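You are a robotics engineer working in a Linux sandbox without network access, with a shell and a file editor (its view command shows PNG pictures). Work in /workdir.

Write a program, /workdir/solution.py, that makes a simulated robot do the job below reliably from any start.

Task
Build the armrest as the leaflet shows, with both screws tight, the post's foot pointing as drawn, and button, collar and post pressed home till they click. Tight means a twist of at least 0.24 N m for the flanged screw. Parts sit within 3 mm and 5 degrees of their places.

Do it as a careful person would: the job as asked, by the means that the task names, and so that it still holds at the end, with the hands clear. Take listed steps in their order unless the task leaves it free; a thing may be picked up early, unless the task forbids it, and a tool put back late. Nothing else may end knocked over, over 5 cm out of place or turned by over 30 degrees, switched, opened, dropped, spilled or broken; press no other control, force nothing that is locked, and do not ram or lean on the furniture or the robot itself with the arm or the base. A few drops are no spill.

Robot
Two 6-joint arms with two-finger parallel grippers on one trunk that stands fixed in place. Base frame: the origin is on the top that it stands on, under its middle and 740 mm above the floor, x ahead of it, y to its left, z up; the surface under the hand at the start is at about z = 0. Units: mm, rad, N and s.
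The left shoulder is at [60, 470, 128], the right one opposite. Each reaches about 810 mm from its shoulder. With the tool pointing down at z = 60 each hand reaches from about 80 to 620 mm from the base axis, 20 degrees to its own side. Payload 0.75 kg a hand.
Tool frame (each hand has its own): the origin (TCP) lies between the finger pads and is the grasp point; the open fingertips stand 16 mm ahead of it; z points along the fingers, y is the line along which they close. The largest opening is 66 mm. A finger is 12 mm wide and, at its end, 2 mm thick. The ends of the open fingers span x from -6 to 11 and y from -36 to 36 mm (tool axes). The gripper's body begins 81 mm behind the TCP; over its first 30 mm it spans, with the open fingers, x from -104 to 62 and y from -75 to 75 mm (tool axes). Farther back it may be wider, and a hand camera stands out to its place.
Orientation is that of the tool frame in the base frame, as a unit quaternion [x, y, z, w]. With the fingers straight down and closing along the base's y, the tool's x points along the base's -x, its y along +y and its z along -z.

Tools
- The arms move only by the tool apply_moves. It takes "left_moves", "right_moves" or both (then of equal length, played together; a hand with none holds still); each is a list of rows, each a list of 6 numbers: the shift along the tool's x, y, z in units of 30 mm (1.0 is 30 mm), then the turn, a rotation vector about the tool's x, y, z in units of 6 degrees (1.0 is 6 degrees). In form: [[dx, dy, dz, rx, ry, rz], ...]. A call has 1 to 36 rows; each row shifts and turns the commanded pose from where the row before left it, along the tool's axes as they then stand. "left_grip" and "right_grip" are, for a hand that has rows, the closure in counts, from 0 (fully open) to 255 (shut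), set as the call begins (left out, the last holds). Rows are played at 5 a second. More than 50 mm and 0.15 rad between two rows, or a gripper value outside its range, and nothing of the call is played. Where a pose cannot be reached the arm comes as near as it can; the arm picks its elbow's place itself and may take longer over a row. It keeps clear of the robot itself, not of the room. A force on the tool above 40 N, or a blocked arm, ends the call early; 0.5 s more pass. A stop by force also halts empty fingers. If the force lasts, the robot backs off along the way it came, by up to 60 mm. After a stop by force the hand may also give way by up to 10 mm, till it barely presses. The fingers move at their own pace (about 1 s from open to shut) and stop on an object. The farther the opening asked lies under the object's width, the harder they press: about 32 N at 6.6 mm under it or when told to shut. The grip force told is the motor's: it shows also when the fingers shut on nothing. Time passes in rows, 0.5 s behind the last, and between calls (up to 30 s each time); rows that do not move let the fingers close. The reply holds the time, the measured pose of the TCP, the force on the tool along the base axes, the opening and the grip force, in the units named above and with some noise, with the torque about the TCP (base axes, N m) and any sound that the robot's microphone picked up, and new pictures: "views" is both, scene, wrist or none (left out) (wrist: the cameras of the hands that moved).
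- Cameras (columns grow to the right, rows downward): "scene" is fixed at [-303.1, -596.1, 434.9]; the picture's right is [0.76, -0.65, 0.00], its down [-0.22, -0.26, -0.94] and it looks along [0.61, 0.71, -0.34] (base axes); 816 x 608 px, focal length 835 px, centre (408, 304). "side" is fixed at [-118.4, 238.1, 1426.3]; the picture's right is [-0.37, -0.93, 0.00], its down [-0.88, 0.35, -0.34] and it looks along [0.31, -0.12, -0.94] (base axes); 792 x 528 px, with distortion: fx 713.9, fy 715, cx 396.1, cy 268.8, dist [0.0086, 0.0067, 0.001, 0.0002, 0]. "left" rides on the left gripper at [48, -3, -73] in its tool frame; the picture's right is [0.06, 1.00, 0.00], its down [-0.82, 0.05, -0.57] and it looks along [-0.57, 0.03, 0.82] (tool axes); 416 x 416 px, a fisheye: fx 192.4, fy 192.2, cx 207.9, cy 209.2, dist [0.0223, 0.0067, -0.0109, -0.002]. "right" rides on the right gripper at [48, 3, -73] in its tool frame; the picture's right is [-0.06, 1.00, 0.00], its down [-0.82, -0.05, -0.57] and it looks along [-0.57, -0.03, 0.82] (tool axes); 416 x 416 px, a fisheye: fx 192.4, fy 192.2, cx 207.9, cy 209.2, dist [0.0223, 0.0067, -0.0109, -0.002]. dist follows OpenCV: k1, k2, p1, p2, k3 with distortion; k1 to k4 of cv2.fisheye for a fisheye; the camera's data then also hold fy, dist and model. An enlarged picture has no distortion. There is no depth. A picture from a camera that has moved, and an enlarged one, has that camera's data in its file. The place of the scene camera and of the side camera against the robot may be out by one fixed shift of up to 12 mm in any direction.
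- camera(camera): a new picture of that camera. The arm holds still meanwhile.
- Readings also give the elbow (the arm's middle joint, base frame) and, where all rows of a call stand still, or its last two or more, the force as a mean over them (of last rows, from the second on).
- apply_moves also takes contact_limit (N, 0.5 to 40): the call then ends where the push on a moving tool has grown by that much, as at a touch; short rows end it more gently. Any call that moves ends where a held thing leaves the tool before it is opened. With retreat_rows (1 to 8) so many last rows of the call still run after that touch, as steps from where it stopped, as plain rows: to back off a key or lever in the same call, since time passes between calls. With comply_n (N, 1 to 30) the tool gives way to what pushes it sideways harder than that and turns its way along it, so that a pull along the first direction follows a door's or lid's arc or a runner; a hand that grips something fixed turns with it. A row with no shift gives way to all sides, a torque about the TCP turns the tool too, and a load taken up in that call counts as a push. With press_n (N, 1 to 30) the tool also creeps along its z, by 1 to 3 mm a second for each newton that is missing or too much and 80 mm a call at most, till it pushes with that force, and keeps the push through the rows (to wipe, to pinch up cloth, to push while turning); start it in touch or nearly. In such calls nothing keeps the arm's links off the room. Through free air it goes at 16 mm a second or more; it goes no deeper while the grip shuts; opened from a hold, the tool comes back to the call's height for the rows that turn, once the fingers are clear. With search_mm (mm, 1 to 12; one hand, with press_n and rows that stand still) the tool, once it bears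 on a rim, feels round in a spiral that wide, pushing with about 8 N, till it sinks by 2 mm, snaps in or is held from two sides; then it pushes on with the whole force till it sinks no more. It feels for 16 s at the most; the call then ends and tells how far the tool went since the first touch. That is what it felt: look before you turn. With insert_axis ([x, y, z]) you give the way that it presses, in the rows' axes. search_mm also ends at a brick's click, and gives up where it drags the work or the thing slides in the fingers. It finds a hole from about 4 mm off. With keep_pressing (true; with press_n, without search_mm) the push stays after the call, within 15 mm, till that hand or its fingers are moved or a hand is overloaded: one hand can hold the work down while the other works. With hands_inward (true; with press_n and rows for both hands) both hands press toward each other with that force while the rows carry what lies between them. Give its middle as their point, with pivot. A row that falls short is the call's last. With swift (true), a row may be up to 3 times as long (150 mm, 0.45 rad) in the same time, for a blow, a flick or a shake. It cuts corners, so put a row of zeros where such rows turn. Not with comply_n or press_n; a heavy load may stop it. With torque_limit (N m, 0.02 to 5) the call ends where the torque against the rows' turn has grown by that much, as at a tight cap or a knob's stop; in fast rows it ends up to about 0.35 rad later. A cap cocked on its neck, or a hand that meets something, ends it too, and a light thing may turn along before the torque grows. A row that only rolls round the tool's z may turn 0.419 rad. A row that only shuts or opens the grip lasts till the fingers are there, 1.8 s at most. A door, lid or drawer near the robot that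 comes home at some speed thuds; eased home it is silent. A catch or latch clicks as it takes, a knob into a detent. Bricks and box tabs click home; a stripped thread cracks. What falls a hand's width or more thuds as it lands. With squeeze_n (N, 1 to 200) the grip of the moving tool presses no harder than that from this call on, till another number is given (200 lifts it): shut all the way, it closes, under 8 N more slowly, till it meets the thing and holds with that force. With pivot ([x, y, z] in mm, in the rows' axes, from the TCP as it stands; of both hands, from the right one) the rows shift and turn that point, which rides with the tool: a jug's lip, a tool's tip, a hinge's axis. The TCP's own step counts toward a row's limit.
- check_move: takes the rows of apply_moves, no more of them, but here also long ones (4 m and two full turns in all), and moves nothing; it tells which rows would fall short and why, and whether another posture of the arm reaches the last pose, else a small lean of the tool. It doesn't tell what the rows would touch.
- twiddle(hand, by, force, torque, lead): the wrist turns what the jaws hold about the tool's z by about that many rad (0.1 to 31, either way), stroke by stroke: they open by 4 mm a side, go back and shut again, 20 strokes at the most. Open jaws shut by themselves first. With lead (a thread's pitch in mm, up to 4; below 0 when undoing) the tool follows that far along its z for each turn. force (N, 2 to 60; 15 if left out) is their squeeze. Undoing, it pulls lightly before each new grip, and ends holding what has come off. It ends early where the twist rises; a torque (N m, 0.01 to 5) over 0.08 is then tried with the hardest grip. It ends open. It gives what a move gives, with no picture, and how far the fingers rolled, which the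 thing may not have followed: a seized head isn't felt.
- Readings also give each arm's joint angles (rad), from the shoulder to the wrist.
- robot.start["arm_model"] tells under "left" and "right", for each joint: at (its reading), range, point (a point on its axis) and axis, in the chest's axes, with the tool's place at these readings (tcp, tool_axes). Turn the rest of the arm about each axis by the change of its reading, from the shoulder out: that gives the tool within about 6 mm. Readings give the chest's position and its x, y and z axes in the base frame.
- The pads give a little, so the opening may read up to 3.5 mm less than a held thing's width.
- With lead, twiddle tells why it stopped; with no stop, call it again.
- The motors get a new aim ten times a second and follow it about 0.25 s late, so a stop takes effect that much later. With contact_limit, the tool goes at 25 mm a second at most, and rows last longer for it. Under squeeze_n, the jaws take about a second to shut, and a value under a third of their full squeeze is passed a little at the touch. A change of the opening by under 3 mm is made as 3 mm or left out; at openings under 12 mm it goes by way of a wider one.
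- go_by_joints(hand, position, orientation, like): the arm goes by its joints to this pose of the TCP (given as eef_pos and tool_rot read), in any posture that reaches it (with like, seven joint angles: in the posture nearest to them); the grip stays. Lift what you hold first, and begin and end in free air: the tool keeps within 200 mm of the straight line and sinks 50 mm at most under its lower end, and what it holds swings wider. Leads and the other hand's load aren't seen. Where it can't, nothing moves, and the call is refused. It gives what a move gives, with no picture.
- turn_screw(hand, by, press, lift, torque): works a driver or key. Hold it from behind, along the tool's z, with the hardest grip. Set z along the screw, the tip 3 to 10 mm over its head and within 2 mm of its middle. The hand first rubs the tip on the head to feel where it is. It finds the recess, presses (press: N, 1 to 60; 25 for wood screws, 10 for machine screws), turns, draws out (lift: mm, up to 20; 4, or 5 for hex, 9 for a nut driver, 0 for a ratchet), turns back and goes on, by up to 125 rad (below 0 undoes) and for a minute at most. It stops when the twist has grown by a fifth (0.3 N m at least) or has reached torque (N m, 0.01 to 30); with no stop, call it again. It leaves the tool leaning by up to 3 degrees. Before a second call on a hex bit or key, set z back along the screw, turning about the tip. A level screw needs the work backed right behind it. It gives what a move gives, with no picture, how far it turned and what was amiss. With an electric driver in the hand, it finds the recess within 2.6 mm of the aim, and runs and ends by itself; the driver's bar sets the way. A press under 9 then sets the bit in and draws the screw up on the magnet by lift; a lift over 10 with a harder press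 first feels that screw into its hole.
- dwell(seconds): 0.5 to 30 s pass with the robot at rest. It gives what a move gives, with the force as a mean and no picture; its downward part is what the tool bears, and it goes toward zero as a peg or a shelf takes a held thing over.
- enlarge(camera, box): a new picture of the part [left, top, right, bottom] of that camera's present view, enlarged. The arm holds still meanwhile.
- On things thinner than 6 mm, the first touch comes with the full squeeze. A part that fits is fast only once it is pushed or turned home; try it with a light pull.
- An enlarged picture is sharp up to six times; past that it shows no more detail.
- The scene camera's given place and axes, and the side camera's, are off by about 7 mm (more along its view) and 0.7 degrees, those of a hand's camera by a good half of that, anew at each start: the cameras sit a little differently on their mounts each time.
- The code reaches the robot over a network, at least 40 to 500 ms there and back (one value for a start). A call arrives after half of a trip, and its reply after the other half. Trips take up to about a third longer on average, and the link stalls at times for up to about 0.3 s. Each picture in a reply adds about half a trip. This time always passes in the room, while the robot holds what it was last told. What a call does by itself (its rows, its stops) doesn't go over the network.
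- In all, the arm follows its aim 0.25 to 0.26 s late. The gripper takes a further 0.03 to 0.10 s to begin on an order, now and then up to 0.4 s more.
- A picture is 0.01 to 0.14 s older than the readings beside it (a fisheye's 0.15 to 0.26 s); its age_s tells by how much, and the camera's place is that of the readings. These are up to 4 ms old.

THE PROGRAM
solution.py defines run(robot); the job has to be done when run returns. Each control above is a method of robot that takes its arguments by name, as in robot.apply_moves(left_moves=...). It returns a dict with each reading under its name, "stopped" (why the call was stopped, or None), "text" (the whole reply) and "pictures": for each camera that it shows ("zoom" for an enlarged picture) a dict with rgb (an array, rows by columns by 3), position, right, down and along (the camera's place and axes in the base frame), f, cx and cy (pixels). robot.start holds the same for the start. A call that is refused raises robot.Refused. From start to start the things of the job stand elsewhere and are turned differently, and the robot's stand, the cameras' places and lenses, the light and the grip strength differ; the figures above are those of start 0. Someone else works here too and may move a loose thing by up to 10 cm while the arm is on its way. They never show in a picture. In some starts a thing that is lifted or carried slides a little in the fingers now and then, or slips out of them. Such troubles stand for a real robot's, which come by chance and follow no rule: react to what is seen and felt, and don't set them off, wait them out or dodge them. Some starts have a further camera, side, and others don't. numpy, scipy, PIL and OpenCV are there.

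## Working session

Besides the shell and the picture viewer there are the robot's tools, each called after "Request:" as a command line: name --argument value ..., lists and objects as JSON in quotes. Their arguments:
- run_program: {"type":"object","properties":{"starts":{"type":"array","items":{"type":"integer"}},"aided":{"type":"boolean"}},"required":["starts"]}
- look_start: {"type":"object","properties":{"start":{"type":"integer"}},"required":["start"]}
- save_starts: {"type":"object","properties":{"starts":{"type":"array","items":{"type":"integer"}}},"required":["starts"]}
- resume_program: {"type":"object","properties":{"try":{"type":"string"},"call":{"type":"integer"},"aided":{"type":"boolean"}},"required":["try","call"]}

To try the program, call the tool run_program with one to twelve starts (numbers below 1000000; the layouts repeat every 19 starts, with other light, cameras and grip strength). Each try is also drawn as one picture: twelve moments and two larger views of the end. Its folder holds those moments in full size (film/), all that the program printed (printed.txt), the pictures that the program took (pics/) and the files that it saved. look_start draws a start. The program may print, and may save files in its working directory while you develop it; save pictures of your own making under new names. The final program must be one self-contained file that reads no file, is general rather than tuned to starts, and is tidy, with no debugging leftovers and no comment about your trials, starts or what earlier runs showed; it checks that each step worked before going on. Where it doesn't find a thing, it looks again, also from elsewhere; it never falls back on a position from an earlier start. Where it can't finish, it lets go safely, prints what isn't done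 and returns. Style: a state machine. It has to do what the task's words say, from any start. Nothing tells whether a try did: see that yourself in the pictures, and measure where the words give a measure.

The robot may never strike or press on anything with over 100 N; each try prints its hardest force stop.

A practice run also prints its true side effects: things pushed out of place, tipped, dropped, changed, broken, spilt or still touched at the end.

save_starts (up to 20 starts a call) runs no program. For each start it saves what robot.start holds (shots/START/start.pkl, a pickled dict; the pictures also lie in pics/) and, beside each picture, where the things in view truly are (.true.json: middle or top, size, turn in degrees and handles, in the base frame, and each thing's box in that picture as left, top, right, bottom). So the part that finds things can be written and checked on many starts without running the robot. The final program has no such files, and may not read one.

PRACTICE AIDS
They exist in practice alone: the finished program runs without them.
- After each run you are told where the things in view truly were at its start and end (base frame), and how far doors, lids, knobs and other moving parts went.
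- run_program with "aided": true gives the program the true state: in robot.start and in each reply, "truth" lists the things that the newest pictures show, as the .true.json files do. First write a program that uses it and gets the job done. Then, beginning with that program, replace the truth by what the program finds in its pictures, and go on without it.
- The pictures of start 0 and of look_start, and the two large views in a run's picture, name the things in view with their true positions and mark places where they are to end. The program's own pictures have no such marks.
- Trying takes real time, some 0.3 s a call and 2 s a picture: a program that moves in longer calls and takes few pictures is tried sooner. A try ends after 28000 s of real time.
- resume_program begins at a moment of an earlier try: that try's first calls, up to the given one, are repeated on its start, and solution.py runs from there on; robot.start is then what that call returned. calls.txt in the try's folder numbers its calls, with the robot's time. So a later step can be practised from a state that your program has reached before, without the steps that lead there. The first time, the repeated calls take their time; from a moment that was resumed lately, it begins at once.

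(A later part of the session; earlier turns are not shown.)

```bash
cd /workdir && cat dev/m_plan.py dev/m_cell.py; ls runs/054_start38 | head -100; grep -v " stroke " runs/054_start38/log.txt | cut -c1-170 | head -120
```

```text
from m_hand import *
from m_parts import *


# ---------------------------------------------------------------------------
# Planning: clearance, routes, and stances for taking and leaving parts
# ---------------------------------------------------------------------------
class Room:
    """The solids that one arm has to keep clear of."""

    def __init__(self, placed, balls=()):
        solids = []
        for shape, T in placed:
            solids += [(apply(T, middle), T[:3, :3], half, False) for middle, half in shape.boxes]
            solids += [(apply(T, (x, y, (z0 + z1) / 2)), T[:3, :3], vec(r, r, (z1 - z0) / 2), True) for x, y, r, z0, z1 in shape.drums]
        solids += [(ball[:3], np.eye(3), np.full(3, ball[3]), True) for ball in balls]
        self.middles, self.axes, self.halves, self.drums = (np.array(column) for column in zip(*solids))

    def distances(self, points, chosen):
        local = np.abs((points[None] - self.middles[chosen, None]) @ self.axes[chosen])
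        drums = self.drums[chosen]
        local[drums, :, 0] = np.hypot(local[drums, :, 0], local[drums, :, 1])
        local[drums, :, 1] = 0
        out = local - self.halves[chosen, None]
        return np.linalg.norm(np.maximum(out, 0), axis=2) + np.minimum(out.max(2), 0)

    def clearance(self, balls, far=60.0):
        """The least distance of any of the balls from any solid, up to `far`."""
        middle = balls[:, :3].mean(0)
        extent = (np.linalg.norm(balls[:, :3] - middle, axis=1) + balls[:, 3]).max()
        near = np.flatnonzero(self.distances(middle[None], slice(None))[:, 0] < extent + far)
        return min(far, (self.distances(balls[:, :3], near) - balls[:, 3]).min()) if len(near) else far


def placed_balls(T, balls):
    return np.c_[apply(T, balls[:, :3]), balls[:, 3]]


def arm_balls(hand, q):
    """Balls along the upper arm and the forearm."""
    q = q + hand.calibration.bend(q)
    elbow, wrist = hand.chain.links(q)[:2]
    shoulder = hand.chain.shoulder
    corner = shoulder + 300 * (rot_z(q[0]) @ rot_y(q[1]))[:, 2]
    centres = np.r_[np.linspace(shoulder, corner, 6), np.linspace(elbow, wrist, 7)]
    return np.c_[centres + hand.calibration.x[9:12], (28, 28, 28, 35, 45, 56, 55, 40, 28, 28, 28, 28, 28)]


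def limb_balls(hand):
    """Balls round an arm and its gripper as they stand now."""
    return np.r_[arm_balls(hand, hand.q), placed_balls(hand.T, hand_balls(66)[-21:])] + (0, 0, 0, 15)


class Stance:
    """One hand at one grasp of a part in one place: joints there, backed off, and lifted."""
    BACK = 42.0

    def __init__(self, hand, grasp, place, joints, opening, berth, cost):
        self.hand, self.grasp, self.place, self.opening, self.berth, self.cost = hand, grasp, place, opening, berth, cost
        self.q, self.backed, self.lifted = joints
        self.T = place @ grasp.tool


class Planner:
    POSTURE = vec(0, 0.3, 1.3, 0, 1.5, 0)

    def __init__(self, cell, hand, thing=None):
        """Plans for this hand, with the thing it is about to move left out of the room."""
        self.cell, self.hand, self.thing = cell, hand, thing
        placed = [(t.kind.shape, t.T) for t in cell.things if t.T is not None and t is not thing and t is not hand.held]
        self.solids = placed + [(cell.jig_shape, cell.jig), (cell.wall_shape, cell.jig)]
        self.room = Room(self.solids)

    def joints(self, T, near=None):
        """Joint angles for a pose in the usual posture, well off the arm's limits."""
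        hand = self.hand
        reach = T[:3, 3] - hand.chain.hand * T[:3, 2] - hand.chain.shoulder
        if np.linalg.norm(reach) > 640 or math.hypot(*reach[:2]) < 120 or math.hypot(*(T[:3, 3] - hand.chain.shoulder)[:2]) < 170:
            return None
        q = hand.joints_for(T, self.POSTURE if near is None else near, 0.12)
        if q is None or q[4] < 0.3 or abs(q[3]) > 2.3 or self.stretch(q) > 599:
            return None
        return q

    def stretch(self, q):
        return np.linalg.norm(self.hand.chain.links(q + self.hand.calibration.bend(q))[1] - self.hand.chain.shoulder)

    def stance(self, grasp, place, lift=30.0, plays=(7, 5, 3.5)):
        """The stance for this grasp and place if the hand has room for it, else None."""
        T = place @ grasp.tool
        if T[2, 2] > (0.1 if T[2, 3] > 50 else -0.5) or abs(T[2, 1]) > 0.52:
            return None
        joints = []
        for goal in (T, T @ pose(-Stance.BACK * EZ), shifted(T, lift * EZ)):
            joints.append(self.joints(goal, joints[0] if joints else None))
            if joints[-1] is None or np.abs(joints[-1] - joints[0]).max() > 1.0:
                return None
        kind = self.thing.kind
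        spare = kind.reach - max(self.hand.burden(q, kind.weight, apply(place, kind.middle)) for q in joints[::2])
        if spare < 0 or self.room.clearance(arm_balls(self.hand, joints[0])) < 5:
            return None
        plays, room = (2.0,) if grasp.ledge else plays, 0
        for play, berth in [(play, 7) for play in plays] + [(plays[-1], 3.5)]:
            if berth < 7 and room < -3.5:
                break
            opening = min(Hand.OPEN, round(grasp.width + 2 * play))
            low, room = self.elbow_room(T, opening, place, berth)
            if min(low, room) > 0:
                stretch = max(self.stretch(q) for q in joints)
                cost = (grasp.least_cost(place) + (max(0, stretch - 560) / 25) ** 2 + 6 * max(0, 1 - spare / 0.08)
                        + (plays[0] - play) / 2 + 1.5 * max(0, 1 - room / 8) + 2 * max(0, 1.5 - low) + 4 * (7 - berth)
                        + max(0, abs(joints[0][5]) - 2.2) + 2 * max(0, 0.7 - joints[0][4]) + self.hand.mishaps[grasp])
                return Stance(self.hand, grasp, place, joints, opening, berth, cost)
        return None

    def elbow_room(self, T, opening, place, berth):
        """What the gripper has to spare on its way into a grasp: over the bench, and from the things round about.

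        Its body keeps a `berth` from them, its fingers less."""
        balls = hand_balls(opening)
        low = (apply(T, balls[:, :3])[:, 2] - balls[:, 3] - np.interp(balls[:, 2], (-80, -20, 16), (12, 4, 0))).min()
        if low < -2:
            return low, -math.inf
        margins = np.interp(balls[:, 2], (-80, -20, 16), (berth, 3, 1))
        balls = np.c_[balls[:, :3], balls[:, 3] + margins]
        swept = np.vstack([placed_balls(T @ pose(-back * EZ), balls) for back in (0, 12, 28)])
        room = self.room.clearance(swept, 10)
        return low, room if room < -2 or Room([(self.thing.kind.shape, place)]).clearance(swept, 10) > 0 else -2

    def cheapest(self, offers, places, **options):
        """The best stance at any of the places, or None. `offers` tells what each grasp costs elsewhere."""
        pairs = [(extra + grasp.least_cost(place), grasp, place) for grasp, extra in offers.items() for place in places]
        best = None
        for least, grasp, place in sorted(pairs, key=lambda pair: pair[0]):
            if best and least > best.cost - 0.05:
                break
            stance = self.stance(grasp, place, **options)
            if stance:
                stance.cost += offers[grasp]
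                best = stance if not best or stance.cost < best.cost else best
        return best

    def stances(self, places, **options):
        """The cheapest stance for each grasp that has one."""
        found = {grasp: self.cheapest({grasp: 0}, places, **options) for grasp in self.thing.kind.grasps}
        return {grasp: stance for grasp, stance in found.items() if stance}

    def vantage(self, point, far, turn, slant=14):
        """Joint angles from which the camera sees a point `slant` off the tool's axis, the hand turned by about `turn`."""
        hand = self.hand
        outward = about(EZ, heading(point - hand.chain.shoulder))
        for lean, swing in sorted(((a, b) for a in (0, 15, 30, 45, -15) for b in (0, 30, -30, 70, -70)), key=lambda o: math.hypot(2 * o[0], o[1])):
            R = outward @ about(EY, -lean) @ about(EZ, turn + swing) @ DOWN
            T = pose(point - R @ (hand.mount[:3, 3] + far * about(EY, -slant) @ EZ), R)
            q = self.joints(T)
            if q is not None and self.margin(q, hand.balls(Hand.OPEN), self.room) > 18:
                return q
        return None

    # -- routes ------------------------------------------------------------
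    def margin(self, q, balls, room):
        """Clearance of the hand, its load and the arm; the bench counts half."""
        moved = placed_balls(self.hand.calibration.forward(q), balls)
        return min(room.clearance(moved, 35), room.clearance(arm_balls(self.hand, q), 35) + 10, (moved[:, 2] - moved[:, 3]).min() / 2)

    def raised(self, q, height):
        """The same pose higher up, drawn in toward the shoulder where the reach asks for it."""
        T = self.hand.calibration.forward(q)
        inward = unit((self.hand.chain.shoulder - T[:3, 3]) * (1, 1, 0))
        for pull in (0, 0.25, 0.5, 0.8):
            found = self.joints(shifted(T, height * (EZ + pull * inward)), q)
            if found is not None and np.abs(found - q).max() < 1.2:
                return found
        return None

    def route(self, goal, opening):
        """Joint angles along a roomy way to the goal, or None."""
        hand, start = self.hand, self.hand.q
        balls = hand.balls(opening)
        room = Room(self.solids, limb_balls(self.cell.other(hand)))
        least = min(8, self.margin(start, balls, room) - 1.5, self.margin(goal, balls, room) - 1.5)
        legs = {}

        def leg(a, b):
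            key = a.tobytes() + b.tobytes()
            if key not in legs:
                length = max(apart(hand.chain.forward(a), hand.chain.forward(b))[0], 200 * np.abs(b - a).max())
                path = np.linspace(a, b, int(length / 14) + 2)[1:]
                cost = length
                for q in path:
                    margin = self.margin(q, balls, room)
                    cost += length / len(path) * 12 * max(0, 1 - margin / 32) ** 2 if margin > least else math.inf
                    if cost == math.inf:
                        break
                legs[key] = (cost, list(path))
            return legs[key]

        def ends(q):
            return [[]] + [[up] for up in (self.raised(q, height) for height in (45, 100, 170)) if up is not None]

        firsts, lasts, best = ends(start), ends(goal), (math.inf, None)
        detours = [[]] + [[self.POSTURE * (0, 1, 1, 1, 1, 0) + (start + goal) / 2 * (1, 0, 0, 0, 0, 1) - (0, back, 0, 0, -back, 0)]
                          for back in (0.1, 0.35, 0.6)]
        for detour in detours:
            for first in firsts:
                for last in lasts:
                    points = [start] + first + detour + last + [goal]
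                    cost, path = 25.0 * len(points), []
                        if cost < best[0]:
                            cost, path = cost + leg(a, b)[0], path + leg(a, b)[1]
                    best = min(best, (cost, path), key=lambda option: option[0])
            if best[1] is not None:
                break
        return best[1]
from m_plan import *


# ---------------------------------------------------------------------------
# The bench: the jig, the things on it and both hands
# ---------------------------------------------------------------------------
class Cell:
    def __init__(self, robot):
        self.robot = robot
        self.clock, self.deadline = 0.0, 2800.0     # seconds
        self.lens = {side: View(robot.start["pictures"][side]) for side in ("left", "right")}
        self.hands = [Hand(self, side) for side in ("left", "right")]
        self.jig_shape, self.jig_spots, self.wall_shape = jig_shape(), jig_spots_shape(), wall_shape()
        self.jig = None
        self.pad, self.leaflet = Thing(PAD, fixed=True), Thing(LEAFLET, fixed=True)
        self.plate, self.driver, self.sleeve, self.post = Thing(PLATE), Thing(DRIVER), Thing(SLEEVE), Thing(POST)
        self.screws = [Thing(SCREW), Thing(SCREW)]
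        self.spring, self.button, self.collar = Thing(SPRING), Thing(BUTTON), Thing(COLLAR)
        self.things = [Thing(STAND, np.eye(4), fixed=True), self.pad, self.leaflet, self.plate, self.driver, self.sleeve,
                       self.post, *self.screws, self.spring, self.button, self.collar]
        self.heard = []
        self.attempt = None     # the stance of the latest try at taking something
        self.home = None        # where the screwdriver lay when it was first taken

    def call(self, control, **arguments):
        if self.clock > self.deadline:
            raise Overdue
        try:
            reply = getattr(self.robot, control)(**arguments)
        except self.robot.Refused as refusal:
            raise Trouble(f"{control} was refused: {refusal}") from refusal
        self.clock = reply.get("time_s", self.clock + 1)
        if "left_eef_pos" in reply:
            for hand in self.hands:
                hand.read(reply)
        if "heard" in reply:
            self.heard.append(str(reply["heard"]))
        return reply

    def other(self, hand):
        return self.hands[1 - self.hands.index(hand)]

    def where(self, thing):
        for hand in self.hands:
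            if hand.held is thing:
                return hand.T @ hand.hold
        return thing.T

    def screens(self, skip=None):
        """What may hide an edge."""
        found = [(t.kind.shape, self.where(t), 1.0) for t in self.things if t is not skip and t.T is not None]
        return found if skip is self.jig_shape else found + [(self.jig_shape, self.jig, -0.6)]

    def fit_jig(self, hand, doubt):
        """The jig as the hand's present pictures show it, and what they alone tell of its pose."""
        prior, others, start = np.linalg.inv(4 * doubt), self.screens(self.jig_shape), self.jig
        views = sorted(hand.views, key=lambda view: view.f)
        if math.degrees(math.sqrt(np.trace(doubt[3:, 3:]))) < 0.9:
            start = fit_shape(views[:1], self.jig_shape, start, prior, others, (3, 2), self.jig).T
        else:
            start = search_shape(views[0], self.jig_shape, start, 36, others, turns=range(-8, 9, 2))[1]
            fits = []
            for tip in ((0, 0), (2.5, 0), (-2.5, 0), (0, 2.5), (0, -2.5)):
                tipped = nudged(start, np.r_[0, 0, 0, np.radians(tip), 0])
                fits.append(fit_shape(views[:1], self.jig_shape, tipped, prior, others, (5, 4, 3, 2), self.jig))
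            start = max(fits, key=lambda fit: fit.share - 0.3 * fit.rms).T
        fit = fit_shape(views, self.jig_shape, start, prior, others, (4, 2.5, 2), self.jig)
        return fit, np.linalg.inv(fit.cov) - prior + spread(100, 30)

    def sight_jig(self, hand):
        """Corrects the hand's calibration by the jig, if its present pictures show enough of it. Tells whether they did."""
        T = hand.T
        lever, doubt = carried(self.jig[:3, 3] - T[:3, 3]), hand.calibration.doubt(hand.q)
        fit, information = self.fit_jig(hand, lever @ doubt @ lever.T)
        self.note("jig", hand, fit.share, fit.count, gap(fit.T, self.jig) * (1, 1, 1, 57, 57, 57))
        if fit.share < 0.62 and fit.count > 60:
            wider = self.fit_jig(hand, lever @ (doubt + np.linalg.inv(spread(5, 1.2))) @ lever.T)
            self.note("jig wider", hand, wider[0].share, wider[0].count, gap(wider[0].T, self.jig) * (1, 1, 1, 57, 57, 57))
            if wider[0].share > fit.share + 0.15 and wider[0].count > 300:
                fit, information = wider
        if fit.share < 0.55 or fit.count < (80 if hand.calibration.sightings else 400):
            return False
        error = np.linalg.solve(information, np.linalg.inv(fit.cov) @ gap(fit.T, self.jig))
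        error = np.where(np.abs(error) < 2 * np.abs(gap(fit.T, self.jig)) + 1e-3, error, gap(fit.T, self.jig))
        back = np.linalg.inv(lever)
        hand.calibration.learn(hand.q, self.jig @ inv(nudged(self.jig, error)) @ T, 2 * back @ np.linalg.inv(information) @ back.T)
        hand.refresh()
        return True
calls.txt
ck_67.pkl
film
film.png
fits.pkl
log.txt
n005_examine.jpg
n006_examine.jpg
n007_examine.jpg
n008_examine.jpg
n009_examine.jpg
n010_examine.jpg
n011_examine.jpg
n012_examine.jpg
n013_refit.jpg
n014_inspect.jpg
n015_refit.jpg
n016_confirm.jpg
n017_askew.jpg
n019_refit.jpg
n023_refit.jpg
n026_refit.jpg
n030_refit.jpg
n034_refit.jpg
n038_refit.jpg
n042_refit.jpg
n046_refit.jpg
n050_refit.jpg
n054_refit.jpg
pics
printed.txt
solution.py
trace.txt
2 2s mount l 0.99 [-3.3 5.7 4.7]
5 4s jig l 0.91 2157 [8.1 -12.2 -1.0 0.4 -3.5 -1.9]
7 6s mount r 0.99 [1.4 2.4 -6.5]
10 8s jig r 0.89 1625 [-19.6 -27.6 -7.4 -1.3 5.4 -3.0]
10 8s leaflet  [535.8 80.3 0.2] 1.00 0.92
17 18s jig r 0.88 1818 [0.08 1.41 0.85 0.32 0.20 -0.03]
21 24s jig r 0.85 1130 [0.37 -0.46 -0.02 0.10 -0.02 -0.25]
26 33s jig l 0.90 2251 [1.08 1.54 -0.12 0.07 -0.23 0.13]
30 38s jig l 0.72 1134 [0.84 -0.14 0.92 -0.21 -0.05 -0.09]
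30 38s large  plate sh 0.99 n 2197 sc 1.88 moved  p [335.9 244.9 23.7] tilt 1 ERR [0.10 0.07 -0.32] yaw 0 tilt 0 z 22.0 #1
30 38s large  screwdriver sh 0.81 n 1497 sc 1.56 moved  p [434.5 -277.2 12.7] tilt 88 ERR [-2.7 1.7 -2.3] yaw -24 tilt 0 z 0.0 #2
30 38s large  sleeve sh 0.74 n 2429 sc 1.63 moved  p [313.5 438.6 50.6] tilt 1 ERR [0.20 -0.19 0.61] yaw 164 tilt 0 z 0.0 #3
30 38s large  post sh 0.82 n 1735 sc 1.59 moved  p [484.0 -104.5 23.1] tilt 83 ERR [-0.74 1.25 -0.92] yaw 1 tilt 83 z -19.0 #4
35 66s jig r 0.92 855 [-0.09 0.04 -0.47 0.04 0.05 0.03]
35 66s examine r [325.2 -175.9 10.0] 4 but0:2.03 but1:1.64 but2:1.23 scr1:0.93 ERR [-0.65 0.51 -0.50] yaw -7 tilt 0 z 0.0 #5
39 72s jig r 0.90 1055 [-0.03 0.05 -0.68 -0.28 0.21 -0.01]
39 72s examine r [370.4 -185.6 10.0] 4 scr1:1.85 scr0:1.79 scr2:1.69 spr0:0.87 ERR [-1.8 4.6 -2.1] yaw -156 tilt 0 z 0.0 #6
43 80s jig r 0.87 896 [0.12 0.25 -0.84 -0.10 0.13 -0.01]
43 80s examine r [370.4 -185.6 10.0] 4 scr0:2.09 scr1:1.42 scr2:1.29 scr0:1.25 ERR [0.74 0.36 -1.89] yaw -156 tilt 0 z 0.0 #7
48 91s jig l 0.90 831 [0.73 0.89 -0.56 0.14 0.05 0.23]
48 91s examine l [269.3 122.2 10.0] 4 spr0:1.78 spr1:1.10 scr1:0.89 but2:0.67 ERR [-0.53 -0.68 -1.88] yaw -168 tilt 0 z 0.0 #8
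53 104s jig r 0.89 907 [0.10 0.20 -0.90 0.06 -0.09 -0.08]
53 104s examine r [422.4 -119.4 10.0] 4  #9
58 117s jig l 0.89 392 [-0.73 0.29 -0.89 -0.07 0.40 0.03]
58 117s examine l [471.8 67.9 10.0] 4 scr0:2.10 scr1:1.85 scr2:1.77 spr0:1.22 ERR [0.17 -0.53 -0.98] yaw 33 tilt 0 z 0.0 #10
62 124s jig l 0.94 239 [0.99 0.17 -0.30 0.10 -0.42 0.08]
62 124s examine l [471.8 67.9 10.0] 4 scr0:2.11 scr0:2.11 scr1:1.35 scr2:1.26 ERR [0.71 -0.20 -1.64] yaw 33 tilt 0 z 0.0 #11
67 138s jig r 0.83 473 [-0.43 1.70 0.31 0.32 0.22 0.25]
67 138s examine r [122.7 -138.3 10.0] 4.00 col0:1.79 col1:1.24 spr1:1.03 spr0:0.97 ERR [0.33 0.38 -0.93] yaw 159 tilt 0 z 0.0 #12
67 138s state  ARRANGE
checkpoint 67 ARRANGE real 264 cpu 42
67 138s state  PLATE
checkpoint 67 PLATE real 311 cpu 52
72 160s jig l 0.91 990 [-0.79 -0.05 -0.73 0.00 -0.05 -0.16]
74 160s refit l pad sh 0.84 n 122 sc 0.00 moved [-0.08 0.30 0.04 -0.02 -0.00 -0.01] p [346.3 40.2 44.0] tilt 0 ERR [-0.1 0.3 13.0] yaw -90 tilt 0 z 12.0 #13
74 160s pick l plate 48 0.00 1.84 62
78 167s jig l 0.92 300 [1.33 0.30 1.22 -0.08 -0.32 0.09]
78 167s inspect l plate sh 0.96 n 604 sc 1.92 moved [-0.20 0.28 0.57 0.28 -0.24 0.04] p [335.7 245.2 24.6] tilt 0 ERR [-0.10 0.35 0.57] yaw 0 tilt 0 z 22.0 #14
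85 178s at grasp l [0.19 0.09 0.16] [-2.0 2.2 1.1]
87 181s closed l 47.30 32.80 48
88 183s leave l 0.02 1.23 56
  [89 apply_moves] stopped in row 15 (left hand): the held thing left the tool; the commanded pose is now the measured one None
89 TROUBLE PLATE m_hand.Stopped: the left hand was stopped: stopped in row 15 (left hand): the held thing left the tool; the commanded pose is now the measured one ['step
97 195s jig l 0.84 922 [-0.22 0.03 -0.85 0.05 -0.12 -0.06]
99 195s refit l pad sh 0.84 n 120 sc 0.00 moved [0.06 -0.09 0.04 -0.03 -0.00 0.01] p [346.3 40.1 44.1] tilt 0 ERR [-0.0 0.2 13.1] yaw -90 tilt 0 z 12.0 #15
104 206s jig r 0.84 752 [0.15 0.94 0.56 0.23 -0.19 0.05]
107 208s jig r 0.82 1209 [-0.19 -0.19 0.01 0.04 0.06 -0.05]
107 208s confirm r plate sh 0.13 n 68 sc 0.00 moved [2.6 1.3 -0.8 2.6 1.0 0.7] p [349.0 41.4 39.3] tilt 3 ERR [-8.3 -45.5 -9.7] yaw -68 tilt 5 z 38.0 #16
107 208s askew r plate sh 0.38 n 244 sc 0.00 moved [-15.4 -13.4 11.0 -3.4 1.7 0.5] p [330.9 26.7 51.1] tilt 4 ERR [-26.3 -60.2 2.1] yaw -68 tilt 5 z 38.0 #17
112 218s jig l 0.83 1698 [-0.14 0.05 0.17 0.12 -0.11 -0.04]
116 224s jig l 0.86 1466 [-0.07 -0.14 -0.05 0.19 -0.08 -0.11]
116 224s large  plate sh 0.75 n 192 sc 1.34 moved  p [771.7 -300.4 0.7] tilt 3 ERR [414.4 -387.3 -48.3] yaw -68 tilt 5 z 38.0 #18
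116 TROUBLE PLATE m_hand.Trouble: no hand can take the plate as it lies ['step', 'do_plate', 'mount', 'set_in', 'fetch', 'rearrange']
122 232s jig l 0.83 907 [-0.16 -0.40 -0.59 -0.00 -0.11 -0.06]
124 232s refit l pad sh 0.83 n 120 sc 0.00 moved [-0.02 0.01 0.03 -0.02 -0.00 -0.00] p [346.3 40.1 44.1] tilt 0 ERR [-0.0 0.2 13.1] yaw -90 tilt 0 z 12.0 #19
129 242s jig r 0.00 0 [0.00 0.00 0.00 0.00 0.00 0.00]
133 248s jig r 0.87 44 [4.6 3.8 1.3 0.2 -0.1 -0.4]
133 248s large  plate sh 0.23 n 179 sc 0.82 moved  p [760.1 -211.6 13.6] tilt 0 ERR [402.9 -298.6 -35.4] yaw -68 tilt 5 z 38.0 #20
137 256s jig r 0.87 1776 [0.84 0.29 0.91 0.11 -0.04 0.03]
141 261s jig r 0.87 1066 [0.13 -0.04 0.11 0.04 0.05 -0.07]
146 270s jig l 0.89 2169 [-0.13 0.13 -0.41 0.11 -0.13 0.05]
150 275s jig l 0.82 961 [-0.47 -0.11 1.23 -0.08 0.01 -0.08]
150 275s large  plate sh 0.30 n 252 sc 0.93 moved  p [760.7 -205.6 12.5] tilt 4 ERR [403.5 -292.5 -36.5] yaw -68 tilt 5 z 38.0 #21
155 287s jig r 0.88 1256 [-0.51 -0.51 -0.12 0.02 -0.03 0.06]
160 295s jig l 0.83 1400 [0.26 0.62 0.32 0.23 -0.03 -0.04]
165 303s jig r 0.88 1775 [0.63 -0.58 -0.11 -0.16 -0.04 0.07]
169 310s jig r 0.82 1160 [0.34 0.56 0.69 0.11 -0.18 0.10]
174 319s jig l 0.75 336 [1.09 -1.19 1.86 -0.23 -0.19 0.04]
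174 319s large  plate sh 0.47 n 276 sc 1.02 moved  p [775.4 528.2 10.4] tilt 6 ERR [418.2 441.3 -38.6] yaw -68 tilt 5 z 38.0 #22
174 TROUBLE PLATE m_hand.Trouble: the plate is nowhere to be seen ['step', 'do_plate', 'mount', 'set_in', 'fetch']
180 333s jig l 0.83 913 [-0.21 0.03 -0.78 0.08 -0.13 -0.09]
182 333s refit l pad sh 0.80 n 118 sc 0.00 moved [-0.02 0.19 0.03 -0.02 -0.00 -0.00] p [346.3 40.3 44.1] tilt 0 ERR [-0.1 0.4 13.1] yaw -90 tilt 0 z 12.0 #23
187 343s jig r 0.00 0 [0.00 0.00 0.00 0.00 0.00 0.00]
191 348s jig r 0.91 13 [4.4 3.3 0.5 0.2 -0.2 -0.4]
191 348s large  plate sh 0.29 n 227 sc 0.85 moved  p [762.3 -208.0 1.1] tilt 2 ERR [405.0 -295.0 -47.9] yaw -68 tilt 5 z 38.0 #24
195 357s jig r 0.87 1798 [0.45 0.27 0.54 0.06 -0.01 0.10]
199 362s jig r 0.87 1068 [0.55 0.40 0.38 0.12 0.03 -0.19]
204 371s jig l 0.89 2178 [-0.16 0.50 -0.93 0.16 -0.15 0.00]
208 376s jig l 0.83 952 [-0.12 0.15 0.65 0.04 -0.02 0.03]
208 376s large  plate sh 0.52 n 430 sc 1.19 moved  p [773.0 -154.5 -1.6] tilt 3 ERR [415.7 -241.4 -50.6] yaw -68 tilt 5 z 38.0 #25
208 TROUBLE PLATE m_hand.Trouble: no hand can take the plate as it lies ['step', 'do_plate', 'mount', 'set_in', 'fetch', 'rearrange']
214 387s jig l 0.84 919 [-0.08 -0.33 -0.69 0.04 -0.15 -0.10]
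216 387s refit l pad sh 0.83 n 119 sc 0.00 moved [0.02 0.03 0.04 -0.02 -0.00 0.00] p [346.3 40.3 44.2] tilt 0 ERR [-0.0 0.4 13.2] yaw -90 tilt 0 z 12.0 #26
221 397s jig r 0.00 0 [0.00 0.00 0.00 0.00 0.00 0.00]
225 403s jig r 0.87 178 [4.1 0.5 -1.0 0.1 -0.7 -0.2]
225 403s large  plate sh 0.28 n 212 sc 0.94 moved  p [743.1 -255.9 40.2] tilt 0 ERR [385.9 -342.8 -8.8] yaw -68 tilt 5 z 38.0 #27
229 411s jig r 0.88 1813 [0.26 0.69 0.82 0.12 -0.02 0.10]
233 416s jig r 0.86 1066 [-0.43 -0.71 -0.15 -0.04 0.09 -0.06]
238 425s jig l 0.88 2098 [-0.25 0.01 -0.63 0.13 -0.13 -0.03]
242 430s jig l 0.85 1006 [-0.10 -0.08 1.03 -0.07 -0.06 -0.02]
242 430s large  plate sh 0.25 n 242 sc 0.82 moved  p [748.9 -230.2 38.5] tilt 2 ERR [391.7 -317.1 -10.5] yaw -68 tilt 5 z 38.0 #28
247 443s jig r 0.87 1263 [-0.53 -0.25 -0.15 0.03 0.02 0.04]
252 451s jig l 0.84 1384 [0.30 -0.01 0.41 0.14 -0.05 -0.02]
257 460s jig r 0.89 1783 [0.72 -0.53 0.09 -0.08 -0.03 0.02]
261 466s jig r 0.78 1150 [0.40 1.07 0.55 0.16 -0.15 0.10]
266 475s jig l 0.74 341 [0.41 -0.97 1.52 -0.19 -0.17 -0.02]
266 475s large  plate sh 0.30 n 329 sc 0.96 moved  p [732.6 -258.1 50.5] tilt 3 ERR [375.4 -345.0 1.5] yaw -68 tilt 5 z 38.0 #29
266 TROUBLE PLATE m_hand.Trouble: the plate is nowhere to be seen ['step', 'do_plate', 'mount', 'set_in', 'fetch']
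272 489s jig l 0.83 905 [-0.16 -0.32 -0.73 0.00 -0.11 -0.14]
274 489s refit l pad sh 0.83 n 120 sc 0.00 moved [0.09 -0.06 0.04 -0.02 -0.00 0.01] p [346.4 40.3 44.2] tilt 0 ERR [0.0 0.4 13.2] yaw -90 tilt 0 z 12.0 #30
279 500s jig r 0.00 0 [0.00 0.00 0.00 0.00 0.00 0.00]
283 505s jig r 0.84 208 [2.4 -0.7 -0.3 -0.0 -0.3 -0.2]
283 505s large  plate sh 0.32 n 238 sc 0.98 moved  p [742.9 -265.1 38.5] tilt 1 ERR [385.7 -352.0 -10.5] yaw -68 tilt 5 z 38.0 #31
287 513s jig r 0.89 1837 [0.36 0.33 0.86 0.12 -0.01 0.05]
291 518s jig r 0.88 1075 [-0.59 -0.34 0.05 0.02 0.15 -0.06]
296 528s jig l 0.89 2199 [0.01 0.54 -0.97 0.17 -0.15 0.04]
300 533s jig l 0.82 964 [0.08 -0.28 1.18 -0.08 -0.04 -0.00]
300 533s large  plate sh 0.27 n 251 sc 0.84 moved  p [774.9 -203.6 3.1] tilt 2 ERR [417.7 -290.5 -45.9] yaw -68 tilt 5 z 38.0 #32
305 545s jig r 0.87 1260 [-0.29 -0.45 0.16 0.06 -0.00 0.02]
310 554s jig l 0.84 1403 [0.59 0.48 0.34 0.18 -0.06 -0.02]
315 562s jig r 0.89 1781 [0.88 -0.41 0.57 -0.03 -0.05 0.03]
319 568s jig r 0.79 1150 [-0.00 0.93 0.63 0.14 -0.13 0.08]
324 578s jig l 0.75 333 [-0.02 -1.01 1.17 -0.16 -0.10 -0.03]
324 578s large  plate sh 0.27 n 301 sc 0.93 moved  p [730.2 -254.0 53.0] tilt 2 ERR [373.0 -340.9 4.0] yaw -68 tilt 5 z 38.0 #33
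324 TROUBLE PLATE m_hand.Trouble: the plate is nowhere to be seen ['step', 'do_plate', 'mount', 'set_in', 'fetch']
330 591s jig l 0.84 918 [0.01 -0.14 -0.50 0.05 -0.19 -0.06]
332 591s refit l pad sh 0.81 n 118 sc 0.00 moved [-0.18 0.16 0.02 -0.02 -0.00 -0.03] p [346.2 40.4 44.2] tilt 0 ERR [-0.1 0.6 13.2] yaw -90 tilt 0 z 12.0 #34
337 602s jig r 0.00 0 [0.00 0.00 0.00 0.00 0.00 0.00]
341 607s jig r 0.86 163 [1.75 0.14 0.03 -0.01 -0.25 -0.23]
341 607s large  plate sh 0.29 n 230 sc 0.97 moved  p [733.7 -245.7 51.2] tilt 0 ERR [376.5 -332.7 2.2] yaw -68 tilt 5 z 38.0 #35
```

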